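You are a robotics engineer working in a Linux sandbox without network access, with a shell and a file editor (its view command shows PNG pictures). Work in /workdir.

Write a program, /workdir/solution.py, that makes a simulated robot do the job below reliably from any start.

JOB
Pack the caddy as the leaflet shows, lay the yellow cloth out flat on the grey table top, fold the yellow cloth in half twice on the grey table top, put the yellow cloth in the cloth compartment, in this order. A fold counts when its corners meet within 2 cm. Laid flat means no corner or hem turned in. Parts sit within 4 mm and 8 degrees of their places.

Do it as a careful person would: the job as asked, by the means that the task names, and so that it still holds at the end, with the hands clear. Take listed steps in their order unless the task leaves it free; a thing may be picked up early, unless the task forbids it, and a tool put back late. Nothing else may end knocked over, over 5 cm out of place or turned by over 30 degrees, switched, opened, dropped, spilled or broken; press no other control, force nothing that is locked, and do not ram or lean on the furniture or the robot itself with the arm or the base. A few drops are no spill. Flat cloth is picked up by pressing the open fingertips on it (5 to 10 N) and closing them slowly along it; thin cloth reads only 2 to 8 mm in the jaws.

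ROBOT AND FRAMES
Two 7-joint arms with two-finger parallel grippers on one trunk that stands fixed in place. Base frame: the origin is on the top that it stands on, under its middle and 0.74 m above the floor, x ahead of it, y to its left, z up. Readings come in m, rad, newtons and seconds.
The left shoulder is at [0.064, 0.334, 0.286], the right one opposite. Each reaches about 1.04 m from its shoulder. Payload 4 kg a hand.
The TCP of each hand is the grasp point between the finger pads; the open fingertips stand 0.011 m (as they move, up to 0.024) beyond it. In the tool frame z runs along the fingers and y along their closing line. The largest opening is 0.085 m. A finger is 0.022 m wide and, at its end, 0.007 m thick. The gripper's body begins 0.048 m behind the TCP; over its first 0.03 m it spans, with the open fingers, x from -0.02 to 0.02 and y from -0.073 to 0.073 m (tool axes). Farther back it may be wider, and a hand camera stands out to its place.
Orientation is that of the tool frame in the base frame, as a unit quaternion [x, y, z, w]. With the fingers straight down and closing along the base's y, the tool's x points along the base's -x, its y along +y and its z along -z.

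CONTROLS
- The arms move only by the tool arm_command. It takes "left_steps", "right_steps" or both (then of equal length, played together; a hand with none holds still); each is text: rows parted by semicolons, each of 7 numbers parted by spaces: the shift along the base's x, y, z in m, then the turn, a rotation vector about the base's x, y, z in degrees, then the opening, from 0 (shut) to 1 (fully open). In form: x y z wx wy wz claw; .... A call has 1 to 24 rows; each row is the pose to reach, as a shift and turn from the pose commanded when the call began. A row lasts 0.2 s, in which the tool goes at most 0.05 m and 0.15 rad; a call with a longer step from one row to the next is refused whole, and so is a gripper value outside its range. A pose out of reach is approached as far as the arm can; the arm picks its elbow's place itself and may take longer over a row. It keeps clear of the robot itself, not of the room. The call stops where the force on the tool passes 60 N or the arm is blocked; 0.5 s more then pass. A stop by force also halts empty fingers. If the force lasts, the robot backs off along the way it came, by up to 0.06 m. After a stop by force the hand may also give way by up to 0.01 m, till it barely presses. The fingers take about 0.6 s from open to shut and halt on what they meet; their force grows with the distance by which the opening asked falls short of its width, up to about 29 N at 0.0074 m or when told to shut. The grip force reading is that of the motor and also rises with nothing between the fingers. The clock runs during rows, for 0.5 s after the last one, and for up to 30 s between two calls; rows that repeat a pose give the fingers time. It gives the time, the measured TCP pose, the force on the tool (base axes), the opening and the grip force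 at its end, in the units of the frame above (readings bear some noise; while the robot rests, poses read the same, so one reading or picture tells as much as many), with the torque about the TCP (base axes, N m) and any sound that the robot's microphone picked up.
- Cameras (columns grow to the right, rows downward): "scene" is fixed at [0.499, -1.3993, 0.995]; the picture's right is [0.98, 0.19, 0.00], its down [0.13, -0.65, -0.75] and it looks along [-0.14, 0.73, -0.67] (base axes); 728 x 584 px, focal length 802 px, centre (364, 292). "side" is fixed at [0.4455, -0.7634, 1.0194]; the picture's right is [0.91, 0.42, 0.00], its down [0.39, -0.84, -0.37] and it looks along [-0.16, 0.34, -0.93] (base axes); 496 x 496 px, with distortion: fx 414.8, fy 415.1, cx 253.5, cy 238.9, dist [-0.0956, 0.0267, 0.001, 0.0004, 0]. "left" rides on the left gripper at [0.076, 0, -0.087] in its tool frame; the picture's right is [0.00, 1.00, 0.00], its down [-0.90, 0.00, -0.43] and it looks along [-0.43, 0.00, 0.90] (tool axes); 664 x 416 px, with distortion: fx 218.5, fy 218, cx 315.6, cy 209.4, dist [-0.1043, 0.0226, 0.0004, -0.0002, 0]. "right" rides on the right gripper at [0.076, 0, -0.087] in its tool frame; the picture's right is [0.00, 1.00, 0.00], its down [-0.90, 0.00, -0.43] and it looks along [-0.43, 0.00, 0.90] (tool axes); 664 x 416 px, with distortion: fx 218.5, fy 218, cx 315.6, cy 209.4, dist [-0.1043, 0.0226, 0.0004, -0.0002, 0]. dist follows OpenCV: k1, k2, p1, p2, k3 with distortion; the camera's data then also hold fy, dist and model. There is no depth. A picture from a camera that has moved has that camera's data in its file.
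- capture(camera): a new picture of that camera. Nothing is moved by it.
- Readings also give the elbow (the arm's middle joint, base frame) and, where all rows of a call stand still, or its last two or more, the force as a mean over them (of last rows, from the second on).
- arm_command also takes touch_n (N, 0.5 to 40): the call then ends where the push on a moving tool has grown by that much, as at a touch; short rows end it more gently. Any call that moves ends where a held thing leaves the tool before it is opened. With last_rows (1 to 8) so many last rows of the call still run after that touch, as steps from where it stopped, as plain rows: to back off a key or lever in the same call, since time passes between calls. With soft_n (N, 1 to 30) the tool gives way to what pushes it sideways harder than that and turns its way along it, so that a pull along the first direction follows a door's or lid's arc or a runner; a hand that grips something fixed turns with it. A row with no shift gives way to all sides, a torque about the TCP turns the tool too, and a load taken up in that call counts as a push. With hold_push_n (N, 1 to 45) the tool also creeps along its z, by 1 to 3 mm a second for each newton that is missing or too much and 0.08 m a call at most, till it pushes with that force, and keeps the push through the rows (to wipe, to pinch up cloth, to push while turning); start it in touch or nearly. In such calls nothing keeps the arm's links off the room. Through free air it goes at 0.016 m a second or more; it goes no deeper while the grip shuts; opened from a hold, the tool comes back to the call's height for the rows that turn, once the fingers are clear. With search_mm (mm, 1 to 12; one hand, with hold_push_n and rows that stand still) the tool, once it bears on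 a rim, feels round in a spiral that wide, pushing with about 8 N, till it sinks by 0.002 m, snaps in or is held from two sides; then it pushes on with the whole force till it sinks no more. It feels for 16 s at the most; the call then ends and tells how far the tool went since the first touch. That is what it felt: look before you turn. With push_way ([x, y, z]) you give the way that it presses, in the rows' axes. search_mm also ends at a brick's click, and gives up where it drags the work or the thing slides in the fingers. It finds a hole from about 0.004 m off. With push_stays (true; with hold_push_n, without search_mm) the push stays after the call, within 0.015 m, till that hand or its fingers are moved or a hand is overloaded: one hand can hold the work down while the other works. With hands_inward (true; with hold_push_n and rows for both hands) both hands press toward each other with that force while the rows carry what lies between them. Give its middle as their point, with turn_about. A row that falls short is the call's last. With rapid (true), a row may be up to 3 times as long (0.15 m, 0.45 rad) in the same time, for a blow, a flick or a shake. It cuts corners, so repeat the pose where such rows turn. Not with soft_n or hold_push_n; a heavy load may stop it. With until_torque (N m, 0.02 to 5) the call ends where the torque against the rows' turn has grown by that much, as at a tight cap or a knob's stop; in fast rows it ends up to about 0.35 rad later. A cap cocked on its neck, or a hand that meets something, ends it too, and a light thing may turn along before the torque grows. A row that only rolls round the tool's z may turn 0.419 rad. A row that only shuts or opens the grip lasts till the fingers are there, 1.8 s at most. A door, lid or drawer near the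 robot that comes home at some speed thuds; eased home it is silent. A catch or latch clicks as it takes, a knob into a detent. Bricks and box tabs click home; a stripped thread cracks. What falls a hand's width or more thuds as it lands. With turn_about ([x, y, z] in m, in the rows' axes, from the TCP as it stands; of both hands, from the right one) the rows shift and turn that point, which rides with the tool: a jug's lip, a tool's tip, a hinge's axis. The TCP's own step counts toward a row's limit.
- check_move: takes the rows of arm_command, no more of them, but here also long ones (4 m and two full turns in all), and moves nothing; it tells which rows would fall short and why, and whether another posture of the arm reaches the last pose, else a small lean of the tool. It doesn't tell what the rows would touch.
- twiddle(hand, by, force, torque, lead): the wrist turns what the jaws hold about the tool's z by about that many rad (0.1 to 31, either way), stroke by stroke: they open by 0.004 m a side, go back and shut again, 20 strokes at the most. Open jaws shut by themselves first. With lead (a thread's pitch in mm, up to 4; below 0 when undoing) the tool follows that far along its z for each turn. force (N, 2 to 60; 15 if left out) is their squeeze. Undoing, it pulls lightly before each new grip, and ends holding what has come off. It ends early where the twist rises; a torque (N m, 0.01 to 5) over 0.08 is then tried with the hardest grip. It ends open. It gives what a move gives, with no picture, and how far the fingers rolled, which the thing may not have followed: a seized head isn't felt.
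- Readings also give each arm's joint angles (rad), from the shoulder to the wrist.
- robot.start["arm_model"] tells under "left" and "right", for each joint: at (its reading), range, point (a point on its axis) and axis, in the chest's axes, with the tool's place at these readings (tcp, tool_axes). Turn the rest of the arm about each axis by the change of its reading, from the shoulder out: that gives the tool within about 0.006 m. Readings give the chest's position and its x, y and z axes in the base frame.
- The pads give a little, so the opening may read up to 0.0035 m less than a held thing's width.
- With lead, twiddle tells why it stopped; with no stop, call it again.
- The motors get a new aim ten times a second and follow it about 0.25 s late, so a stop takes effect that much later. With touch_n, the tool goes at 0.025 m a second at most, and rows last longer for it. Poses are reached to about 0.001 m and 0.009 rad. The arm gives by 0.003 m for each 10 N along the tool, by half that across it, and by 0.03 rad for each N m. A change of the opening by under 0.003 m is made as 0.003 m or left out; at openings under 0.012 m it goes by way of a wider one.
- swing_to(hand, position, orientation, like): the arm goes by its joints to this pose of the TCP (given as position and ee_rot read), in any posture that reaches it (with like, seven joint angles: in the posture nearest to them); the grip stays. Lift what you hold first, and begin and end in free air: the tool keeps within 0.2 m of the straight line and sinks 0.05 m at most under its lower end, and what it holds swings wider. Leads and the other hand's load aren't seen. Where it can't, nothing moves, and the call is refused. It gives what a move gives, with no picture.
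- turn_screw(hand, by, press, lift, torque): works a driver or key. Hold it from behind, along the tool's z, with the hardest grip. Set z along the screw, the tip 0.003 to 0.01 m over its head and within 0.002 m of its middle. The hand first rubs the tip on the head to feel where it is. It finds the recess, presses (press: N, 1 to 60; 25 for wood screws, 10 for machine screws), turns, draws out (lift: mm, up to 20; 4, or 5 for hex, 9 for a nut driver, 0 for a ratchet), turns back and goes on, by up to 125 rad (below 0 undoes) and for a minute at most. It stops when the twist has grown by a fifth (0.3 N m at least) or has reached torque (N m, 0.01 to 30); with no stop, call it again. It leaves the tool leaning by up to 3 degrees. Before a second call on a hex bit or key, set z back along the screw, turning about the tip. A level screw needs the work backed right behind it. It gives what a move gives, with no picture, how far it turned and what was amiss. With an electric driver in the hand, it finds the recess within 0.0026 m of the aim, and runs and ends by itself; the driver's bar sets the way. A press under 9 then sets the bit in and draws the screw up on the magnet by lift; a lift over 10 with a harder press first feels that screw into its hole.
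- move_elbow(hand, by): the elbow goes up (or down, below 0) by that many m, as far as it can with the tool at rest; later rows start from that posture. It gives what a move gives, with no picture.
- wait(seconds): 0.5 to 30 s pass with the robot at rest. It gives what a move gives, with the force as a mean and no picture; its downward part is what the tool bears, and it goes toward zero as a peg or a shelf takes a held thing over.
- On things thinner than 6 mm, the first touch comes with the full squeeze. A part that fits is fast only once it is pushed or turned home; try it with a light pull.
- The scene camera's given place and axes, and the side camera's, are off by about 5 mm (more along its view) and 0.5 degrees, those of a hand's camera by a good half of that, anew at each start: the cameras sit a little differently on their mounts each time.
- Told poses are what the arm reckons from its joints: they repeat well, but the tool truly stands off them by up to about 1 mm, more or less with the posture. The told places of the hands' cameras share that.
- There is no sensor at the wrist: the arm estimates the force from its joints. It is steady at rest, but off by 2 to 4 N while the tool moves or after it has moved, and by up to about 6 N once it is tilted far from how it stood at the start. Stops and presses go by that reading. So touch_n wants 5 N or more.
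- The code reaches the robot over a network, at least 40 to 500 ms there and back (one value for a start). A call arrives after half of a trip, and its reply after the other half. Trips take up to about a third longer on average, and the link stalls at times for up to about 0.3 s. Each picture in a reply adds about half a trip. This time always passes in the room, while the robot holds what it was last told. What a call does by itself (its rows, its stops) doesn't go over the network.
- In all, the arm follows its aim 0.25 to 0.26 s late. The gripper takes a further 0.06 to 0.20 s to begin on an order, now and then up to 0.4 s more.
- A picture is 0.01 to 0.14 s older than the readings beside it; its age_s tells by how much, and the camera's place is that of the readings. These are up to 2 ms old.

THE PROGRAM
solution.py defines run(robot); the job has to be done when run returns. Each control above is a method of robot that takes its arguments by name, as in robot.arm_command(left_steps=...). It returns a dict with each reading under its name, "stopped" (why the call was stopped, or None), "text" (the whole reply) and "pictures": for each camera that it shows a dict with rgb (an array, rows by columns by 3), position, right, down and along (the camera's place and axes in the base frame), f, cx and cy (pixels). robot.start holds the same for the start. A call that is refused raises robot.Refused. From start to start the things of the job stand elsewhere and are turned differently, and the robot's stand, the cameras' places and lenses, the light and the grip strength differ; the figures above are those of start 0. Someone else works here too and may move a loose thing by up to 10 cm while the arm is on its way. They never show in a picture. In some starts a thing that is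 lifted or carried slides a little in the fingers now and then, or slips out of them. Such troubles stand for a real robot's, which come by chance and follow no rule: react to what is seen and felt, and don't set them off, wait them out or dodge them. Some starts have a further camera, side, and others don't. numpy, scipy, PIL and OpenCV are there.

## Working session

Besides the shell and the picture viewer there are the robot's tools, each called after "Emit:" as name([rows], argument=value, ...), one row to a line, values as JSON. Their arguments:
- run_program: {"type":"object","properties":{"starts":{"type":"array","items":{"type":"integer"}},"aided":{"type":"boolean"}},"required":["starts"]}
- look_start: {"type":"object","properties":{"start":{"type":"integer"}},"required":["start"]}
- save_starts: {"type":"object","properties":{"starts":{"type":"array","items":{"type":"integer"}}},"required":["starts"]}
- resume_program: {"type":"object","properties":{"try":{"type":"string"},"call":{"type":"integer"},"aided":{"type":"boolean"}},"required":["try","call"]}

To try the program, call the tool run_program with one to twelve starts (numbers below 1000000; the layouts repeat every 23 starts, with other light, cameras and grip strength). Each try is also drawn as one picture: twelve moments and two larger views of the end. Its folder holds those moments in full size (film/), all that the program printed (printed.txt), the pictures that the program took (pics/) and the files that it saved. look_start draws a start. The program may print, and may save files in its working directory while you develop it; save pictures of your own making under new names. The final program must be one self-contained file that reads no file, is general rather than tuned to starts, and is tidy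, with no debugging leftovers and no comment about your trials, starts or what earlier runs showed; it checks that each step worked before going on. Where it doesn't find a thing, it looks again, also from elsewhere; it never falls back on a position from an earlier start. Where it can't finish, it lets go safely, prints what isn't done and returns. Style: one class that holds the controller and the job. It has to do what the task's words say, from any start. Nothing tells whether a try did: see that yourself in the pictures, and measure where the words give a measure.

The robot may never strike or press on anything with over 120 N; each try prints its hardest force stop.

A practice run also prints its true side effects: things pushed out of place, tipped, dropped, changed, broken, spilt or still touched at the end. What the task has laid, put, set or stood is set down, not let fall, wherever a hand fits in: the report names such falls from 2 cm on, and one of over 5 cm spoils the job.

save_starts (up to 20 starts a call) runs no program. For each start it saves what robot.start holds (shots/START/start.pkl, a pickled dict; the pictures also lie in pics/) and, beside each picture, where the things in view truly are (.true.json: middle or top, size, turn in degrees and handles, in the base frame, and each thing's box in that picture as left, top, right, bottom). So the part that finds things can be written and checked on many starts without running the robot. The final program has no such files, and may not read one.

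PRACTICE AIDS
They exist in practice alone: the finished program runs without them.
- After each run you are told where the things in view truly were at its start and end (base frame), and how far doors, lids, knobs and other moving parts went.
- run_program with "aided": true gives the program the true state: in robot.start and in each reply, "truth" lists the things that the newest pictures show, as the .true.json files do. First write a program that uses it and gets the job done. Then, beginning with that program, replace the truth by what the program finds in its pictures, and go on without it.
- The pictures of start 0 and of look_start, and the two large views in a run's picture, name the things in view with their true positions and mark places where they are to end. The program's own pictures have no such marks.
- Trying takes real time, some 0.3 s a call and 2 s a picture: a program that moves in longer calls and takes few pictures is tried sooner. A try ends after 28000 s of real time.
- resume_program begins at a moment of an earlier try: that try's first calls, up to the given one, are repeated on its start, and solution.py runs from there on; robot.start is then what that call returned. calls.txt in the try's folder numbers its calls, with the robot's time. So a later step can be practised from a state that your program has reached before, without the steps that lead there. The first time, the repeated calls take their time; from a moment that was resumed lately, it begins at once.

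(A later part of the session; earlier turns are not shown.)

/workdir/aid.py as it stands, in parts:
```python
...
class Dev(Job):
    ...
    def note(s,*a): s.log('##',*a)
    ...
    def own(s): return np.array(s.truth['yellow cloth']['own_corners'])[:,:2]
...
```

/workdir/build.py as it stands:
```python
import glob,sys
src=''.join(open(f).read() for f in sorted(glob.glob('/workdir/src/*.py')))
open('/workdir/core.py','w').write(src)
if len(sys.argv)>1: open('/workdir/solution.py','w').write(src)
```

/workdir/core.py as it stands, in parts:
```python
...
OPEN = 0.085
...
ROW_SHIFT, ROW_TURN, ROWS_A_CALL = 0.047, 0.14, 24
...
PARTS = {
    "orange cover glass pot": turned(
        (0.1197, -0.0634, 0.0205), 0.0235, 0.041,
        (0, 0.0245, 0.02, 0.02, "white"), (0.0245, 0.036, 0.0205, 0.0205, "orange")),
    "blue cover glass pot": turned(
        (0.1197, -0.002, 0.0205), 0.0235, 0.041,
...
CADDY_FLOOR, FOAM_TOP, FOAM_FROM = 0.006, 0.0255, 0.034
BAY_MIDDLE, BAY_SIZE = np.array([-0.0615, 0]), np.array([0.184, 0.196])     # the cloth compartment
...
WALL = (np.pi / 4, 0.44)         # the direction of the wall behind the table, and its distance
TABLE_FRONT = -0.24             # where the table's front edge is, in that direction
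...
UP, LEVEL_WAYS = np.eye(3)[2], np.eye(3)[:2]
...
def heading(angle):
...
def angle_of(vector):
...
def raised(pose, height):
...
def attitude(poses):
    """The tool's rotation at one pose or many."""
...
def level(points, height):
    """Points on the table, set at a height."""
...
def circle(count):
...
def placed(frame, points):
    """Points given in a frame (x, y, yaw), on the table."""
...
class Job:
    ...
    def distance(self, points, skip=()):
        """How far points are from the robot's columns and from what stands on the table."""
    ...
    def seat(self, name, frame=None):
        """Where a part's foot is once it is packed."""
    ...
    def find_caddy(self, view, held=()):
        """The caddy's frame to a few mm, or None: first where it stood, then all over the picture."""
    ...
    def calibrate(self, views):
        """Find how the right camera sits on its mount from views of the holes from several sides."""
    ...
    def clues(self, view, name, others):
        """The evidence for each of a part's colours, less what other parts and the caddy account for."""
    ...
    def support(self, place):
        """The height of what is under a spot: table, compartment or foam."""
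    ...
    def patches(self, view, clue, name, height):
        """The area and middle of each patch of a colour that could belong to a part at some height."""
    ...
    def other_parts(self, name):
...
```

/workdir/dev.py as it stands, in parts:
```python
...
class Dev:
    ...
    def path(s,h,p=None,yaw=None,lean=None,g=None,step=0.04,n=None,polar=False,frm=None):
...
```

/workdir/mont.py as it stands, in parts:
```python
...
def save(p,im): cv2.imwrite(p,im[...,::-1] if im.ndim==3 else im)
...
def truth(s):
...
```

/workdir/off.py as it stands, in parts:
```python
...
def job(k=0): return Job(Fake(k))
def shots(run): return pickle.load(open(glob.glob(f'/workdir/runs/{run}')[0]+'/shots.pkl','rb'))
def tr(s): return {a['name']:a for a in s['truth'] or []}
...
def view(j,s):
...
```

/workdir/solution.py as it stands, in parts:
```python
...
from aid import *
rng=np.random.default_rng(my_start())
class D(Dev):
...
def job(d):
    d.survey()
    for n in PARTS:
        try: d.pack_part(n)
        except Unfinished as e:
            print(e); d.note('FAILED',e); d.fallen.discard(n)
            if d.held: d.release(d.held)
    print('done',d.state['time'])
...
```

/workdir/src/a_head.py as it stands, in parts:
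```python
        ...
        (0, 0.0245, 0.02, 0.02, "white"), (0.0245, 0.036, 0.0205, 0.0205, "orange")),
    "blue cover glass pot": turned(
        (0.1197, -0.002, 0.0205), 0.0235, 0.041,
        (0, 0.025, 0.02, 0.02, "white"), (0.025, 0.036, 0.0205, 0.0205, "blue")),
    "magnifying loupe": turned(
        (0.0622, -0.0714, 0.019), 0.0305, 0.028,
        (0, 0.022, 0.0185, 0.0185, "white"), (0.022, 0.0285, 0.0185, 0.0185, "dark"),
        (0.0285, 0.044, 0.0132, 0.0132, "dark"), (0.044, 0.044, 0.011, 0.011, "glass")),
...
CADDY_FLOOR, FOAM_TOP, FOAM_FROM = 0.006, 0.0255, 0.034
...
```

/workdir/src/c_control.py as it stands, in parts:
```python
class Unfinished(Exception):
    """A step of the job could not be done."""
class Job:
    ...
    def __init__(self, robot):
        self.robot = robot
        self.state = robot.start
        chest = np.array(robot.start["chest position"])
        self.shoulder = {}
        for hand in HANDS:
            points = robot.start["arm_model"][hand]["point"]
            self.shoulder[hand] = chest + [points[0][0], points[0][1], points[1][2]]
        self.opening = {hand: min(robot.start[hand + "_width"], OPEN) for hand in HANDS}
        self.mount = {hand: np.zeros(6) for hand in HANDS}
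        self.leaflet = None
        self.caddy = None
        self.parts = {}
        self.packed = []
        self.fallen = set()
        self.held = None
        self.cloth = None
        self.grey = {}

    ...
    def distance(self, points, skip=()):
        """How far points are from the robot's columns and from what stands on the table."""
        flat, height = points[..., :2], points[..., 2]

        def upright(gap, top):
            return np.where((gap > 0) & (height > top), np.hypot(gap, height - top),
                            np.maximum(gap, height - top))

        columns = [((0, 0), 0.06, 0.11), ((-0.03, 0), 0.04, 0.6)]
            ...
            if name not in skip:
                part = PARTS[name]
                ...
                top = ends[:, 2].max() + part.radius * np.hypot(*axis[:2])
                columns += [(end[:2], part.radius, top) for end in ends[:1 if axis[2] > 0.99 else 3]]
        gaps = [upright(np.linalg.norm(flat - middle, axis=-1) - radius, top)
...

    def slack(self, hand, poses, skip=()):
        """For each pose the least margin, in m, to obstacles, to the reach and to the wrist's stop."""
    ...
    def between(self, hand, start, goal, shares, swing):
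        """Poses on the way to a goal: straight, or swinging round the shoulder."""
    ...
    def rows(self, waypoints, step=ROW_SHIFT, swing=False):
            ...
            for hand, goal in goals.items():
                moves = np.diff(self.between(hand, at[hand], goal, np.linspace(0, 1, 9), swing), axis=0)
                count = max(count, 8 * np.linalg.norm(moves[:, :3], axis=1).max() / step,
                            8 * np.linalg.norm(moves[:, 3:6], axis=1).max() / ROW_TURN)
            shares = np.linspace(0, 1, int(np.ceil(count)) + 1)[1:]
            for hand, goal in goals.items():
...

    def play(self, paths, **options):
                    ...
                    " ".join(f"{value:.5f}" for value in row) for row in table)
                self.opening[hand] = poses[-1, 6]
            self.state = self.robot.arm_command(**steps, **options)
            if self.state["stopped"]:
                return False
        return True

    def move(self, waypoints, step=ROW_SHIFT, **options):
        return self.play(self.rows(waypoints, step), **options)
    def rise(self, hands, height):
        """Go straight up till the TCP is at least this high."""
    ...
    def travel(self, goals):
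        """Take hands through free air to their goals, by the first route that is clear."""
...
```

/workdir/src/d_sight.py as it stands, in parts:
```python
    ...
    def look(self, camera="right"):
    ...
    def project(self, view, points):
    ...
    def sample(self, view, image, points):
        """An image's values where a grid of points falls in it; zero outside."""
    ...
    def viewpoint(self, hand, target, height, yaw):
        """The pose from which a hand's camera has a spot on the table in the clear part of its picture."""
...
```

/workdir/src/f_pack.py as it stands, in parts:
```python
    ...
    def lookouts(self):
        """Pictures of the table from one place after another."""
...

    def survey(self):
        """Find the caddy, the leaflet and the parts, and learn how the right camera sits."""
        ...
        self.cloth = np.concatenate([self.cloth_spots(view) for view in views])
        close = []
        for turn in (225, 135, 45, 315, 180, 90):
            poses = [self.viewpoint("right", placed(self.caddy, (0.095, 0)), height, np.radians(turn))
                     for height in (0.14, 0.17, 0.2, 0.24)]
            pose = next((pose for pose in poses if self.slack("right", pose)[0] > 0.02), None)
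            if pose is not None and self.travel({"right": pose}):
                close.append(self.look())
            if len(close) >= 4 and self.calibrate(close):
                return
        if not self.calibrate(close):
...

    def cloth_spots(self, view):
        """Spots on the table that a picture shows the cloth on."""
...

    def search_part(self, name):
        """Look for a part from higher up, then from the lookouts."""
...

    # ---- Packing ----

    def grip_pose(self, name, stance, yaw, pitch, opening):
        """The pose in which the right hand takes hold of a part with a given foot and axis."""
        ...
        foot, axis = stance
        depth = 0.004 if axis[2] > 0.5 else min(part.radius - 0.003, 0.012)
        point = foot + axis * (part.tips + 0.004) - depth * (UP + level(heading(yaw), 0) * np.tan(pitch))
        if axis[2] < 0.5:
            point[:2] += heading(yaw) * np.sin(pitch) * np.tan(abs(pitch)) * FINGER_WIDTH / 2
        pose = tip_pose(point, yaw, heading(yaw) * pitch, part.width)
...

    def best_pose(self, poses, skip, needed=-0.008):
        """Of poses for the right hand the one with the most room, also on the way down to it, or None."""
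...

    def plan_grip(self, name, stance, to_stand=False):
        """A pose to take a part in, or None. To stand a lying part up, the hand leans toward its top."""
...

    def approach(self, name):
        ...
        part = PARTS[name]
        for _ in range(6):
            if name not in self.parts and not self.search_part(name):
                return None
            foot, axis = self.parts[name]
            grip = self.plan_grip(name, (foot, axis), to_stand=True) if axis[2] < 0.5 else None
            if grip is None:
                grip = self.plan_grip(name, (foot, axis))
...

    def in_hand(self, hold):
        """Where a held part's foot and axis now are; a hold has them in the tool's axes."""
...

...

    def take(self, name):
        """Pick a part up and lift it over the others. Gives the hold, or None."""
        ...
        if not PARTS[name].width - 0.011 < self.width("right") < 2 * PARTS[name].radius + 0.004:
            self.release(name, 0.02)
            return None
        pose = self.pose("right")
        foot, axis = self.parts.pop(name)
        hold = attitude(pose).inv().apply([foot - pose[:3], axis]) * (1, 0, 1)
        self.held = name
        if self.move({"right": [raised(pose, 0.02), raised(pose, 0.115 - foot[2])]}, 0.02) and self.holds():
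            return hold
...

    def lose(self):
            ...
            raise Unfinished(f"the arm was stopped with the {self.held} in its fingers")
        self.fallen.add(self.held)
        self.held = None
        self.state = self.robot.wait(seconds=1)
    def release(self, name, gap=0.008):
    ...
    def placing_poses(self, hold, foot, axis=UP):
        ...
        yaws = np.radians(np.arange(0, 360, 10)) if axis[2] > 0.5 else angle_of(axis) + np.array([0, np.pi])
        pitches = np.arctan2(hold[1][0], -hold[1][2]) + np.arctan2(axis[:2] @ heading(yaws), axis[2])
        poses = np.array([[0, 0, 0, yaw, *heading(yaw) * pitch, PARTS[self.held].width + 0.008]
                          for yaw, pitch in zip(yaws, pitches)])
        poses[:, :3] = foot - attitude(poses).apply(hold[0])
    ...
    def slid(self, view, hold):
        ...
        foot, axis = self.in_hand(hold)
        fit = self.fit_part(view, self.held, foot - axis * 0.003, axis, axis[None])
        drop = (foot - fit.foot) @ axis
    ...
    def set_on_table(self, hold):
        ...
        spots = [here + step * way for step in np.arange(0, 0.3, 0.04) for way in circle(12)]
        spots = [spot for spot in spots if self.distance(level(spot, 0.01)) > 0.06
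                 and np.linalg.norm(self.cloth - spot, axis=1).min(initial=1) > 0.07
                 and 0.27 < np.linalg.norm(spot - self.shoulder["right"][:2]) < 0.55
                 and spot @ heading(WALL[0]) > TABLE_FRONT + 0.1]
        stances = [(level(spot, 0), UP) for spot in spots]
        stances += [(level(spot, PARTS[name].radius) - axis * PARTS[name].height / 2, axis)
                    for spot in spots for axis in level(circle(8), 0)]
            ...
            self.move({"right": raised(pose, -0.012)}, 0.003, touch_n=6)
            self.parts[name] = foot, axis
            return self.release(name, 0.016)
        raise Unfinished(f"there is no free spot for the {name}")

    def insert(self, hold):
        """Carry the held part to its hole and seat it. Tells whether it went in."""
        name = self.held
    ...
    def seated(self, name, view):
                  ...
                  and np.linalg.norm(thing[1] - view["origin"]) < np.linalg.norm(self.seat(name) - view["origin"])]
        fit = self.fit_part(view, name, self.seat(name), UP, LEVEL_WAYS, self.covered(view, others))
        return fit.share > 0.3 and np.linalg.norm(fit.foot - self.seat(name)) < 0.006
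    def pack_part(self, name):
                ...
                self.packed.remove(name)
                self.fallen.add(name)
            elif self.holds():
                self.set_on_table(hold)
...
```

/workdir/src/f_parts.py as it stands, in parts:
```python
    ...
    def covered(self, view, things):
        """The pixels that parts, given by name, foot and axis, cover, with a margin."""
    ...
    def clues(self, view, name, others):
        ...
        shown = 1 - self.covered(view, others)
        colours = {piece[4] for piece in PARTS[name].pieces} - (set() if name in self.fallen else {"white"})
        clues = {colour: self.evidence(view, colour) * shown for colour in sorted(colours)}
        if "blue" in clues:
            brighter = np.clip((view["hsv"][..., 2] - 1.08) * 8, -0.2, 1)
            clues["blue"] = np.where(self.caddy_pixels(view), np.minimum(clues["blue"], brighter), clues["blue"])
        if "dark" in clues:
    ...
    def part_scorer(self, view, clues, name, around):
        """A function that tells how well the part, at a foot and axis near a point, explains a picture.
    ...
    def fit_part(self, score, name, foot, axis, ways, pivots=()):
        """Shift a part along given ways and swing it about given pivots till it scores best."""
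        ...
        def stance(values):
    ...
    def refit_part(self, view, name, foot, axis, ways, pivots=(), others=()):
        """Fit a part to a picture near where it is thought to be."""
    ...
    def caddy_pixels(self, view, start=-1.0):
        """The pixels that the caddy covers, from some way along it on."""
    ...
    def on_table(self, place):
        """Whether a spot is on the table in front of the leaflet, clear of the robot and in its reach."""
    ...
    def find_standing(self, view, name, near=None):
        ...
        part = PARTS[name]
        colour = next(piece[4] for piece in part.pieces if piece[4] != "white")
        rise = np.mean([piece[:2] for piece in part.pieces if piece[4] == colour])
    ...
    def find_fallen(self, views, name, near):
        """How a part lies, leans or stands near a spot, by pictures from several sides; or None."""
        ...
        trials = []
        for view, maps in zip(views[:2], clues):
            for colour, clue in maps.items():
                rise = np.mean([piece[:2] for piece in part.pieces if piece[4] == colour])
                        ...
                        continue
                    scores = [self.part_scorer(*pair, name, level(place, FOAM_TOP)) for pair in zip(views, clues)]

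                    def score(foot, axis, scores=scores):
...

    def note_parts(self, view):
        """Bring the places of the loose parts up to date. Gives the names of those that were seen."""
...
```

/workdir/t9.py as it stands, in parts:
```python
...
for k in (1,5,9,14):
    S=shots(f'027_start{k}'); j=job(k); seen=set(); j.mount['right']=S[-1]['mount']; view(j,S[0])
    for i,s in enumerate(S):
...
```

```bash
cd /workdir && cat > t10.py <<'E'
from off import *
ims=[]
for k,i,n in ((1,40,'blue cover glass pot'),(5,15,'blue cover glass pot'),(5,47,'magnifying loupe')):
    S=shots(f'027_start{k}'); j=job(k); j.mount['right']=S[-1]['mount']; view(j,S[0]); s=S[i]
    j.caddy,j.leaflet,j.packed=s['room']; j.fallen={n}; c=np.array(tr(s)[n]['centre'])
    for q in S[i:i+3]:
        v=view(j,q); p=j.project(v,c).astype(int); 
        if not(30<p[0]<630 and 30<p[1]<380): continue
        cl=j.clues(v,n,j.other_parts(n)); 
        row=[v['rgb']]+[np.dstack([(x*127+128).astype(np.uint8)]*3) for x in cl.values()]
        ims.append(cv2.resize(np.vstack([r[p[1]-30:p[1]+30,p[0]-30:p[0]+30] for r in row][:3]),None,fx=3,fy=3))
        print(k,v['hsv'][p[1],p[0]],[len(list(j.patches(v,x,n,.025))) for x in cl.values()])
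save('v/a.png',np.hstack(ims))
E
python3 t10.py
```

```text
1 [221.271    0.7171   0.992 ] [0, 4]
1 [223.1935   0.4555   0.9948] [1, 7]
5 [221.4221   0.6137   1.3388] [1, 2]
5 [221.4757   0.5623   1.4428] [4, 8]
5 [88.0248  0.0105  0.9034] [11, 3, 4]
5 [59.2314  0.0078  1.0425] [12, 0, 4]
```

View /workdir/v/a.png

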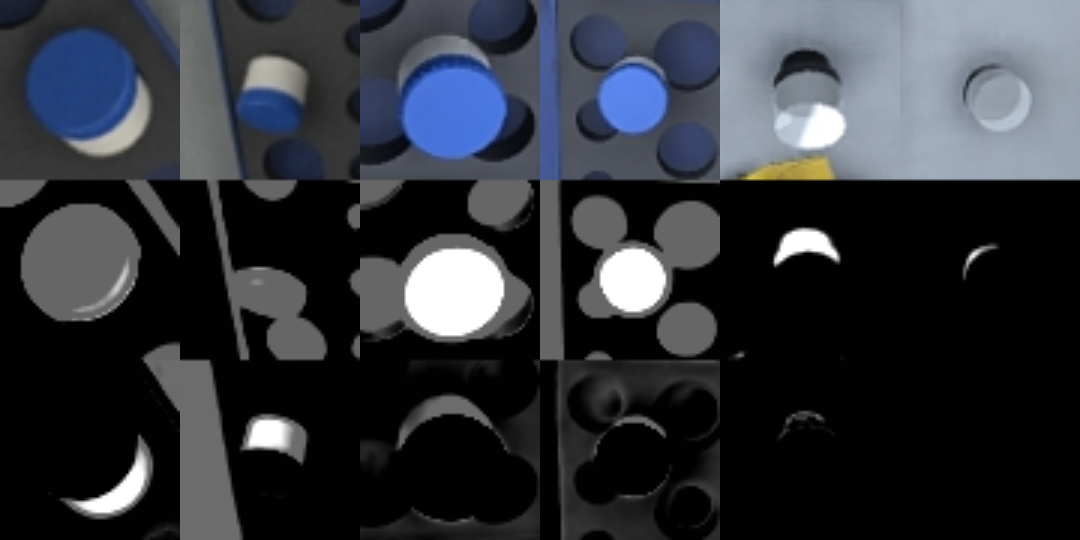

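```bash
cd /workdir && python3 - <<'E'
p='src/a_head.py'; s=open(p).read()
s=s.replace('(0, 0.022, 0.0185, 0.0185, "white")','(0, 0.022, 0.0185, 0.0185, None)')
open(p,'w').write(s)
p='src/f_parts.py'; s=open(p).read()
s=s.replace('''- (set() if name in self.fallen else {"white"})''','''- {None, None if name in self.fallen else "white"}''')
s=s.replace('''if piece[4] != "white")''','''if piece[4] not in (None, "white"))''')
s=s.replace('''            brighter = np.clip((view["hsv"][..., 2] - 1.08) * 8, -0.2, 1)
''','''            brighter = np.clip((view["hsv"][..., 2] - 1.08 + 0.3 * self.caddy_pixels(view, FOAM_FROM)) * 8, -0.2, 1)
''')
open(p,'w').write(s)
E
python3 build.py; python3 t9.py | grep -i 'blue\|magn'
```

```text
1 40 blue cover g 3 None 1.3
5 15 blue cover g 3 (array([-2,  0,  1]), array([0.04, 0.1 , 0.99]), np.float64(0.23)) 1.3
5 47 magnifying l 3 None 1.1
9 34 blue cover g 3 (array([-1,  7,  0]), array([ 0.06, -0.52,  0.85]), np.float64(0.75)) 1.3
9 41 magnifying l 3 (array([1, 0, 1]), array([ 0.02, -0.01,  1.  ]), np.float64(0.95)) 2.0
14 40 blue cover g 3 (array([ 1, -2, -2]), array([ 0.31, -0.94,  0.16]), np.float64(0.55)) 1.4
14 48 magnifying l 3 (array([1, 2, 1]), array([0.44, 0.9 , 0.  ]), np.float64(0.84)) 1.7
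```

```bash
cd /workdir && python3 - <<'E'
p='src/f_parts.py'; s=open(p).read()
s=s.replace('''                    scores = [self.part_scorer(*pair, name, level(place, FOAM_TOP)) for pair in zip(views, clues)]
''','''                    point = level(place, FOAM_TOP)
                    scores = [self.part_scorer(other, maps, name, point) for other, maps in zip(views, clues)
                              if other is view or self.sample(other, other["free"], point[None, None]) > 0.5]
''')
s=s.replace('''        for view, maps in zip(views[:2], clues):
            for colour, clue in maps.items():''','''        for view, own in zip(views, clues):
            for colour, clue in own.items():''')
open(p,'w').write(s)

p='src/f_pack.py'; s=open(p).read()
a=s.index("        close = []\n"); b=s.index("    def cloth_spots(")
s=s[:a]+'''        close = []
        for view in self.views_round(placed(self.caddy, (0.095, 0)), 0.14):
            close.append(view)
            if len(close) >= 4 and self.calibrate(close):
                return
        if not self.calibrate(close):
            raise Unfinished("the caddy's holes could not be made out")

'''+s[b:]
s=s.replace('''    def survey(self):''','''    def views_round(self, spot, height):
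        """Pictures of a spot from one side after another."""
        for turn in (225, 135, 45, 315, 180, 90):
            poses = [self.viewpoint("right", spot, height + lift, np.radians(turn)) for lift in (0, 0.03, 0.06, 0.1)]
            pose = next((pose for pose in poses if self.slack("right", pose)[0] > 0.02), None)
            if pose is not None and self.travel({"right": pose}):
                yield self.look()

    def survey(self):''')
a=s.index("    def search_part("); b=s.index("    # ---- Packing ----")
s=s[:a]+'''    def follow_caddy(self, view):
        frame = self.find_caddy(view)
        if frame is not None and np.linalg.norm(frame[:2] - self.caddy[:2]) > 0.008:
            self.caddy = frame

    def search_fallen(self, name, spot):
        """Look round a spot for a part that has fallen. Tells whether it was found."""
        for _ in range(3):
            views = list(itertools.islice(self.views_round(spot, 0.17), 3))
            if len(views) < 2:
                return False
            self.follow_caddy(views[-1])
            sighting = self.find_fallen(views, name, spot)
            if sighting is None:
                return False
            self.parts[name] = sighting[:2]
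            if np.linalg.norm(sighting.foot[:2] - spot) < 0.09:
                break
            spot = sighting.foot[:2]
        self.fallen[name] = self.parts[name][0][:2]
        return True

    def search_part(self, name):
        """Look for a part where it was, then all over the table. Tells whether it was found."""
        pose = self.pose("right")
        pose[[2, 6]] = max(pose[2], 0.2), OPEN
        self.move({"right": pose})
        if name not in self.fallen:
            for view in itertools.chain([self.look()], self.lookouts()):
                self.follow_caddy(view)
                if name in self.note_parts(view):
                    return True
            self.fallen[name] = pose[:2]
        spots = [self.fallen[name] + 0.2 * way for way in np.r_[[(0, 0)], circle(6)]]
        return any(self.search_fallen(name, spot) for spot in spots if self.on_table(spot))

'''+s[b:]
s=s.replace('''        depth = 0.004 if axis[2] > 0.5 else min(part.radius - 0.003, 0.012)
        point = foot + axis * (part.tips + 0.004) - depth * (UP + level(heading(yaw), 0) * np.tan(pitch))
        if axis[2] < 0.5:
''','''        lying = abs(axis[2]) < 0.5
        depth = min(part.radius - 0.003, 0.012) if lying else 0.004
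        along = part.tips + 0.004 if axis[2] > -0.5 else min(part.height - part.tips, 0.012)
        point = foot + axis * along - depth * (UP + level(heading(yaw), 0) * np.tan(pitch))
        if lying:
''')
a=s.index("    def plan_grip("); b=s.index("    def in_hand(")
s=s[:a]+'''    def plan_grip(self, name, stance, to_right=False):
        """A pose to take a part in, or None. To right a fallen part, the hand leans toward its top."""
        axis = stance[1]
        tilt = np.arccos(np.clip(axis[2], -1, 1))
        pitches = np.linspace(-0.9, 0.9, 19)
        if to_right:
            pitches = pitches[np.abs(tilt - pitches - np.pi / 2 * (tilt > 1.85)) < 0.96]
        elif tilt < 0.9:
            pitches = pitches[np.abs(pitches) < 0.65]
        ways = [(angle_of(axis) + turn, np.cos(turn) * pitch) for turn in (0, np.pi) for pitch in pitches]
        if np.sin(tilt) < 0.2:
            ways = [(yaw + turn, pitch) for yaw, pitch in ways for turn in np.radians(np.arange(0, 180, 10))]
        opening = min(2 * PARTS[name].radius + 0.02, OPEN)
        poses = np.array([self.grip_pose(name, stance, *way, opening) for way in ways])
        return self.best_pose(poses, [name], 0.002 if to_right else -0.008)

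    def approach(self, name):
        """Bring the open fingers round a part, following it if it is moved. Gives the pose, or None."""
        part = PARTS[name]
        for _ in range(6):
            if name not in self.parts and not self.search_part(name):
                return None
            foot, axis = self.parts[name]
            grip = self.plan_grip(name, (foot, axis), to_right=True) if axis[2] < 0.97 else None
            if grip is None:
                grip = self.plan_grip(name, (foot, axis))
            if grip is None:
                del self.parts[name]
                return None
            above = raised(grip, max(0.05, part.height - part.tips + 0.012 + part.radius * np.hypot(*grip[4:6])))
            self.rise(["right"], 0.15)
            if not (self.travel({"right": raised(above, max(0.15 - above[2], 0))}) and self.move({"right": above})):
                return None
            for lift, limit in ((above[2] - grip[2], 0.008), (0, 0.005)):
                if lift or name not in self.fallen:
                    if name not in self.note_parts(self.look()):
                        del self.parts[name]
                        break
                if np.linalg.norm(self.parts[name][0] - foot) > limit:
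                    break
                swing = np.cross(axis, self.parts[name][1])[2]
                foot, axis = self.parts[name]
                grip = self.grip_pose(name, (foot, axis), grip[3] + swing, grip[4:6] @ heading(grip[3]), grip[6])
                if lift == 0:
                    return grip if self.move({"right": grip}) else None
                self.move({"right": raised(grip, lift)})
                if not self.move({"right": grip}, 0.005, touch_n=10):
                    if name in self.fallen and self.pose("right")[2] - grip[2] < 0.008:
                        return raised(self.pose("right"), 0.002)
                    del self.parts[name]
                    break
            self.move({"right": raised(self.pose("right"), above[2] - grip[2])}, 0.02)
        return None

'''+s[b:]
s=s.replace('''            self.release(name, 0.02)
            return None
''','''            self.release(name, 0.02)
            del self.parts[name]
            return None
''')
s=s.replace('''        self.fallen.add(self.held)
''','''        self.fallen[self.held] = self.pose("right")[:2]
''')
s=s.replace("                self.fallen.add(name)\n","                self.fallen[name] = self.seat(name)[:2]\n")
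s=s.replace('''        pitches = np.arctan2(hold[1][0], -hold[1][2]) + np.arctan2(axis[:2] @ heading(yaws), axis[2])
''','''        pitches = np.arctan2(hold[1][0], -hold[1][2]) + np.arctan2(axis[:2] @ heading(yaws), axis[2])
        pitches = (pitches + np.pi) % (2 * np.pi) - np.pi
''')
s=s.replace("fit = self.fit_part(view, self.held, foot - axis * 0.003, axis, axis[None])","fit = self.refit_part(view, self.held, foot - axis * 0.003, axis, axis[None])")
s=s.replace("fit = self.fit_part(view, name, self.seat(name), UP, LEVEL_WAYS, self.covered(view, others))","fit = self.refit_part(view, name, self.seat(name), UP, LEVEL_WAYS, others=others)")
s=s.replace("to_stand=True","to_right=True")
s=s.replace('''            self.parts[name] = foot, axis
            return self.release(name, 0.016)
''','''            self.parts[name] = foot, axis
            self.fallen[name] = foot[:2]
            if axis[2] > 0.5:
                del self.fallen[name]
            return self.release(name, 0.016)
''')
s=s.replace('''        for _ in range(6):
            hold = self.take(name)
            if hold is None:
                continue
            upright = self.in_hand(hold)[1][2] > 0.5
            if upright and self.insert(hold):''','''        for _ in range(8):
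            hold = self.take(name)
            if hold is None:
                continue
            if name not in self.fallen and self.insert(hold):''')
s=s.replace("""raised(pose, 0.115 - foot[2])]""","""raised(pose, 0.115 - min(foot[2], foot[2] + axis[2] * PARTS[name].height))]""")
open(p,'w').write(s)

p='src/c_control.py'; s=open(p).read()
s=s.replace("self.fallen = set()","self.fallen = {}")
s=s.replace('''                moves = np.diff(self.between(hand, at[hand], goal, np.linspace(0, 1, 9), swing), axis=0)
                count = max(count, 8 * np.linalg.norm(moves[:, :3], axis=1).max() / step,
                            8 * np.linalg.norm(moves[:, 3:6], axis=1).max() / ROW_TURN)
''','''                poses = self.between(hand, at[hand], goal, np.linspace(0, 1, 9), swing)
                turns = attitude(poses[1:]) * attitude(poses[:-1]).inv()
                count = max(count, 8 * np.linalg.norm(np.diff(poses[:, :3], axis=0), axis=1).max() / step,
                            8 * turns.magnitude().max() / ROW_TURN)
''')
s=s.replace('''                self.opening[hand] = poses[-1, 6]
            self.state = self.robot.arm_command(**steps, **options)
''','''            try:
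                self.state = self.robot.arm_command(**steps, **options)
            except self.robot.Refused:
                return False
            self.opening.update({hand: path[chunk[-1]][6] for hand, path in paths.items()})
''')
s=s.replace("ends[:1 if axis[2] > 0.99 else 3]","ends[:1 if abs(axis[2]) > 0.99 else 3]")
open(p,'w').write(s)
E
python3 build.py; sed -i 's/j.fallen={n}/j.fallen={n:0}/' t9.py; python3 t9.py | grep -i 'blue\|magn'
python3 - <<'E'
s=open('/workdir/solution.py').read()
a=s.index("    def note_parts"); b=s.index("    def take")
s=s[:a]+'''    def find_fallen(s,views,n,near):
        r=Dev.find_fallen(s,views,n,near); t=s.truth.get(n,{})
        s.note('fallen',n,r and (r.foot+r.axis*PARTS[n].height/2,r.axis,round(r.share,2)),'true',t.get('centre'))
        for q in s.shots[-len(views):]: q['tag']='F '+n; q['room']=(s.caddy,s.leaflet,list(s.packed),dict(s.parts),near)
        return r
'''+s[b:]
s=s.replace("d.fallen.discard(n)","d.fallen.pop(n,0); return")
open('/workdir/solution.py','w').write(s)
E
```

```text
1 40 blue cover g 3 (array([0, 1, 1]), array([0.5 , 0.38, 0.78]), np.float64(0.73)) 0.9
5 15 blue cover g 3 (array([-2,  0,  1]), array([0.04, 0.1 , 0.99]), np.float64(0.7)) 1.0
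5 47 magnifying l 3 None 0.9
9 34 blue cover g 3 (array([-1,  7,  0]), array([ 0.06, -0.52,  0.85]), np.float64(0.75)) 1.4
9 41 magnifying l 3 (array([1, 0, 1]), array([ 0.02, -0.01,  1.  ]), np.float64(0.95)) 2.1
14 40 blue cover g 3 (array([ 1, -2, -2]), array([ 0.34, -0.92,  0.19]), np.float64(0.56)) 1.4
14 48 magnifying l 3 (array([1, 2, 1]), array([0.44, 0.9 , 0.  ]), np.float64(0.85)) 0.3
```

Emit:
run_program(starts=[1,5,9,14], aided=true)

```text
start 1: the program ran to its end; ended at 72 s after 43 calls; force stops 0; side effects: optics pot used is still touched; picture: runs/028_start1/film.png
truly, at the start (base frame, m): optics caddy middle [0.478, -0.413, 0.014], turned -44.0 degrees; air blower middle [0.458, -0.642, 0.049], turned -95.0 degrees; lens cleaner bottle middle [0.391, -0.681, 0.044], turned -72.0 degrees; swab tube middle [0.394, -0.546, 0.04], turned 126.0 degrees; lens brush middle [0.202, -0.426, 0.037], turned -111.0 degrees; magnifying loupe middle [0.222, -0.365, 0.022], turned 23.0 degrees; blue cover glass pot middle [0.315, -0.522, 0.018], turned 127.0 degrees; orange cover glass pot middle [0.558, -0.744, 0.018], turned -14.0 degrees; yellow cloth middle [0.204, -0.168, 0.019], its own corners [[0.109, -0.147, 0.001], [0.204, -0.171, 0.001], [0.333, -0.166, 0.001], [0.2, -0.229, 0.001]], 21% lying open; grey table top top [0.354, -0.212, 0.0], turned -45.0 degrees; cloth compartment top [0.433, -0.37, 0.006], turned -44.0 degrees; leaflet middle [0.634, -0.201, 0.133], turned -47.0 degrees
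truly, at the end (base frame, m): optics caddy middle [0.478, -0.413, 0.014], turned -44.0 degrees; air blower middle [0.458, -0.642, 0.049], turned -95.0 degrees; lens cleaner bottle middle [0.391, -0.681, 0.044], turned -72.0 degrees; swab tube middle [0.394, -0.546, 0.04], turned 126.0 degrees; lens brush middle [0.202, -0.426, 0.037], turned -111.0 degrees; magnifying loupe middle [0.222, -0.365, 0.022], turned 23.0 degrees; blue cover glass pot middle [0.315, -0.522, 0.018], turned 127.0 degrees; orange cover glass pot middle [0.521, -0.618, 0.129], turned 5.0 degrees; yellow cloth middle [0.204, -0.168, 0.019], its own corners [[0.109, -0.147, 0.001], [0.204, -0.171, 0.001], [0.333, -0.166, 0.001], [0.2, -0.229, 0.001]], 21% lying open; grey table top top [0.354, -0.212, 0.0], turned -45.0 degrees; cloth compartment top [0.433, -0.37, 0.006], turned -44.0 degrees; leaflet middle [0.634, -0.201, 0.133], turned -47.0 degrees
there is no free spot for the orange cover glass pot

start 5: the program ran to its end; ended at 578 s after 324 calls; force stops 0; side effects: none; picture: runs/028_start5/film.png
truly, at the start (base frame, m): optics caddy middle [0.548, -0.486, 0.014], turned 133.0 degrees; air blower middle [0.5, -0.669, 0.049], turned -67.0 degrees; lens cleaner bottle middle [0.324, -0.576, 0.044], turned -158.0 degrees; swab tube middle [0.438, -0.599, 0.04], turned 111.0 degrees; lens brush middle [0.275, -0.471, 0.037], turned -96.0 degrees; magnifying loupe middle [0.241, -0.37, 0.022], turned 165.0 degrees; blue cover glass pot middle [0.39, -0.674, 0.018], turned 20.0 degrees; orange cover glass pot middle [0.639, -0.719, 0.018], turned -130.0 degrees; yellow cloth middle [0.17, -0.23, 0.016], its own corners [[0.115, -0.227, 0.001],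 [0.176, -0.221, 0.001], [0.299, -0.22, 0.001], [0.159, -0.3, 0.001]], 23% lying open; grey table top top [0.354, -0.212, 0.0], turned -45.0 degrees; cloth compartment top [0.59, -0.532, 0.006], turned 133.0 degrees; leaflet middle [0.619, -0.211, 0.133], turned -41.0 degrees
truly, at the end (base frame, m): optics caddy middle [0.549, -0.485, 0.014], turned 133.0 degrees; air blower middle [0.5, -0.669, 0.049], turned -67.0 degrees; lens cleaner bottle middle [0.324, -0.576, 0.044], turned -158.0 degrees; swab tube middle [0.438, -0.599, 0.04], turned 111.0 degrees; lens brush middle [0.275, -0.471, 0.037], turned -96.0 degrees; magnifying loupe middle [0.558, -0.391, 0.028], turned -39.0 degrees; blue cover glass pot middle [0.468, -0.396, 0.024], turned 3.0 degrees; orange cover glass pot middle [0.515, -0.354, 0.024], turned -59.0 degrees; yellow cloth middle [0.17, -0.23, 0.016], its own corners [[0.115, -0.227, 0.001], [0.176, -0.221, 0.001], [0.299, -0.22, 0.001], [0.159, -0.3, 0.001]], 23% lying open; grey table top top [0.354, -0.212, 0.0], turned -45.0 degrees; cloth compartment top [0.591, -0.531, 0.006], turned 133.0 degrees; leaflet middle [0.619, -0.211, 0.133], turned -41.0 degrees
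the magnifying loupe could not be packed

start 9: the program ran to its end; ended at 428 s after 238 calls; force stops 0; side effects: none; picture: runs/028_start9/film.png
truly, at the start (base frame, m): optics caddy middle [0.518, -0.438, 0.014], turned -48.0 degrees; air blower middle [0.532, -0.684, 0.049], turned 76.0 degrees; lens cleaner bottle middle [0.212, -0.45, 0.044], turned -111.0 degrees; swab tube middle [0.479, -0.723, 0.04], turned 127.0 degrees; lens brush middle [0.271, -0.471, 0.037], turned 41.0 degrees; magnifying loupe middle [0.207, -0.537, 0.022], turned -85.0 degrees; blue cover glass pot middle [0.465, -0.636, 0.018], turned -145.0 degrees; orange cover glass pot middle [0.396, -0.555, 0.018], turned -142.0 degrees; yellow cloth middle [0.143, -0.167, 0.019], its own corners [[0.059, -0.178, 0.001], [0.142, -0.197, 0.001], [0.278, -0.154, 0.001], [0.154, -0.221, 0.001]], 21% lying open; grey table top top [0.354, -0.212, 0.0], turned -45.0 degrees; cloth compartment top [0.477, -0.392, 0.006], turned -48.0 degrees; leaflet middle [0.646, -0.212, 0.133], turned -51.0 degrees
truly, at the end (base frame, m): optics caddy middle [0.522, -0.439, 0.014], turned -48.0 degrees; air blower middle [0.532, -0.684, 0.049], turned 76.0 degrees; lens cleaner bottle middle [0.212, -0.45, 0.044], turned -111.0 degrees; swab tube middle [0.479, -0.723, 0.04], turned 127.0 degrees; lens brush middle [0.439, -0.464, 0.017], turned 42.0 degrees; magnifying loupe middle [0.511, -0.534, 0.028], turned 39.0 degrees; blue cover glass pot middle [0.601, -0.529, 0.024], turned -162.0 degrees; orange cover glass pot middle [0.556, -0.57, 0.024], turned -57.0 degrees; yellow cloth middle [0.143, -0.167, 0.019], its own corners [[0.059, -0.178, 0.001], [0.142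, -0.197, 0.001], [0.278, -0.154, 0.001], [0.154, -0.221, 0.001]], 21% lying open; grey table top top [0.354, -0.212, 0.0], turned -45.0 degrees; cloth compartment top [0.48, -0.393, 0.006], turned -48.0 degrees; leaflet middle [0.646, -0.212, 0.133], turned -51.0 degrees
the lens brush could not be packed

start 14: the program ran to its end; ended at 1047 s after 601 calls; force stops 0; side effects: none; picture: runs/028_start14/film.png
truly, at the start (base frame, m): optics caddy middle [0.485, -0.4, 0.014], turned -44.0 degrees; air blower middle [0.571, -0.626, 0.049], turned -153.0 degrees; lens cleaner bottle middle [0.343, -0.595, 0.044], turned -175.0 degrees; swab tube middle [0.519, -0.694, 0.04], turned 105.0 degrees; lens brush middle [0.416, -0.567, 0.037], turned -106.0 degrees; magnifying loupe middle [0.265, -0.398, 0.022], turned 43.0 degrees; blue cover glass pot middle [0.552, -0.766, 0.018], turned 135.0 degrees; orange cover glass pot middle [0.322, -0.508, 0.018], turned -165.0 degrees; yellow cloth middle [0.192, -0.175, 0.017], its own corners [[0.122, -0.129, 0.001], [0.193, -0.181, 0.001], [0.316, -0.208, 0.001], [0.193, -0.228, 0.001]], 21% lying open; grey table top top [0.354, -0.212, 0.0], turned -45.0 degrees; cloth compartment top [0.44, -0.357, 0.006], turned -44.0 degrees; leaflet middle [0.558, -0.142, 0.133], turned -40.0 degrees
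truly, at the end (base frame, m): optics caddy middle [0.483, -0.397, 0.014], turned -44.0 degrees; air blower middle [0.564, -0.442, 0.051], turned -64.0 degrees; lens cleaner bottle middle [0.574, -0.388, 0.05], turned 62.0 degrees; swab tube middle [0.537, -0.425, 0.046], turned -132.0 degrees; lens brush middle [0.506, -0.46, 0.043], turned 58.0 degrees; magnifying loupe middle [0.478, -0.492, 0.028], turned 133.0 degrees; blue cover glass pot middle [0.568, -0.481, 0.024], turned 63.0 degrees; orange cover glass pot middle [0.525, -0.527, 0.024], turned -103.0 degrees; yellow cloth middle [0.192, -0.175, 0.017], its own corners [[0.122, -0.129, 0.001], [0.193, -0.181, 0.001], [0.316, -0.208, 0.001], [0.193, -0.228, 0.001]], 21% lying open; grey table top top [0.354, -0.212, 0.0], turned -45.0 degrees; cloth compartment top [0.438, -0.354, 0.006], turned -44.0 degrees; leaflet middle [0.558, -0.142, 0.133], turned -40.0 degrees
the air blower could not be packed
```

```bash
cd /workdir && f(){ grep -h '##' runs/028_start$1/log.txt | grep -v '## take' | sed 's/cover glass //; s/## //; s/array//g; s/np.float64//; s/  */ /g' | cut -c1-140; }; echo == 1; f 1; echo == 5; f 5 | awk '/DROPPED magn/{p=1} p' | head -16; echo == 9; f 9 | awk '/DROPPED lens br/{p=1} p' | head -8; echo == 14; f 14 | awk '/DROPPED air/{p=1} p' | head -8
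```

```text
== 1
took orange pot [ 0. -0. 0.046 -0.002 0. -1. ]
DROPPED orange pot
fallen orange pot (([ 0.522, -0.619, 0.022]), ([0. , 0.159, 0.987]), (0.92)) true [0.522, -0.618, 0.018]
took orange pot [-0.001 -0. 0.046 0.038 0. -0.989]
set_on_table
FAILED there is no free spot for the orange pot
== 5
DROPPED magnifying loupe
fallen magnifying loupe None true [0.356, -0.328, 0.022]
fallen magnifying loupe None true [0.356, -0.328, 0.022]
fallen magnifying loupe None true [0.356, -0.328, 0.022]
fallen magnifying loupe None true [0.356, -0.328, 0.022]
fallen magnifying loupe None true [0.356, -0.328, 0.022]
took magnifying loupe None
fallen magnifying loupe None true [0.356, -0.328, 0.022]
fallen magnifying loupe (([ 0.357, -0.322, 0.033]), ([ 0.018, 0.158, -0.987]), (0.41)) true [0.356, -0.328, 0.022]
fallen magnifying loupe (([ 0.412, -0.43 , 0.038]), ([ 0.673, -0.696, -0.25 ]), (0.2)) true [0.356, -0.328, 0.022]
fallen magnifying loupe None true [0.356, -0.328, 0.022]
fallen magnifying loupe None true [0.356, -0.328, 0.022]
fallen magnifying loupe None true [0.356, -0.328, 0.022]
fallen magnifying loupe None true [0.356, -0.328, 0.022]
took magnifying loupe None
fallen magnifying loupe None true [0.356, -0.328, 0.022]
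== 9
DROPPED lens brush
fallen lens brush (([ 0.438, -0.462, 0.016]), ([-0.669, 0.742, -0.04 ]), (0.71)) true [0.439, -0.464, 0.017]
took lens brush None
fallen lens brush (([ 0.439, -0.462, 0.018]), ([-0.692, 0.714, 0.109]), (0.76)) true [0.439, -0.464, 0.017]
took lens brush None
fallen lens brush (([ 0.438, -0.463, 0.018]), ([-0.683, 0.73 , 0.039]), (0.74)) true [0.439, -0.464, 0.017]
took lens brush None
fallen lens brush (([ 0.438, -0.462, 0.017]), ([-0.693, 0.713, 0.108]), (0.76)) true [0.439, -0.464, 0.017]
== 14
DROPPED air blower
fallen air blower (([ 0.567, -0.443, 0.051]), ([-0.866, -0.482, 0.135]), (0.62)) true [0.564, -0.442, 0.051]
took air blower None
fallen air blower (([ 0.566, -0.443, 0.05 ]), ([-0.879, -0.45 , 0.154]), (0.65)) true [0.564, -0.442, 0.051]
took air blower None
fallen air blower (([ 0.566, -0.443, 0.05 ]), ([-0.885, -0.442, 0.149]), (0.65)) true [0.564, -0.442, 0.051]
took air blower None
fallen air blower (([ 0.567, -0.443, 0.049]), ([-0.87 , -0.468, 0.154]), (0.65)) true [0.564, -0.442, 0.051]
```

```bash
cd /workdir && python3 - <<'E'
p='src/f_pack.py'; s=open(p).read()
s=s.replace('''        spots = [spot for spot in spots if self.distance(level(spot, 0.01)) > 0.06
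''','''        spots = [spot for spot in [*spots, placed(self.caddy, BAY_MIDDLE)] if self.distance(level(spot, 0.01)) > 0.06
''')
s=s.replace('''self.shoulder["right"][:2]) < 0.55
                 and spot @ heading(WALL[0]) > TABLE_FRONT + 0.1]''','''self.shoulder["right"][:2]) < 0.66
                 and spot @ heading(WALL[0]) > TABLE_FRONT + 0.08]''')
s=s.replace("[(level(spot, 0), UP) for spot in spots]","[(level(spot, self.support(spot)), UP) for spot in spots]")
s=s.replace("(level(spot, PARTS[name].radius) - axis","(level(spot, self.support(spot) + PARTS[name].radius) - axis")
s=s.replace('''            self.fallen[name] = foot[:2]
            if axis[2] > 0.5:
                del self.fallen[name]
''','''            self.fallen[name] = foot[:2]
            if axis[2] > 0.5 and not self.support(foot[:2]):
                del self.fallen[name]
''')
s=s.replace('''        self.fallen[name] = self.parts[name][0][:2]
        return True
''','''        foot, axis = self.parts[name]
        if axis[2] > 0.975:
            self.parts[name] = foot + (axis - UP) * PARTS[name].height / 2, UP
        self.fallen[name] = foot[:2]
        return True
''')
s=s.replace('''            if name not in self.fallen and self.insert(hold):''','''            if self.in_hand(hold)[1][2] > 0.99 and self.insert(hold):''')
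s=s.replace("opening = min(2 * PARTS[name].radius + 0.02, OPEN)","opening = 2 * PARTS[name].radius + (0.012 if name in self.fallen else 0.02)")
s=s.replace("0.002 if to_right else -0.008)","0.002 if to_right else -0.016 if name in self.fallen else -0.008)")
open(p,'w').write(s)
E
python3 build.py; sed -i 's/rng=np.random.default_rng(my_start())/rng=np.random.default_rng(my_start()+100)/' solution.py
```

```text
(no output)
```

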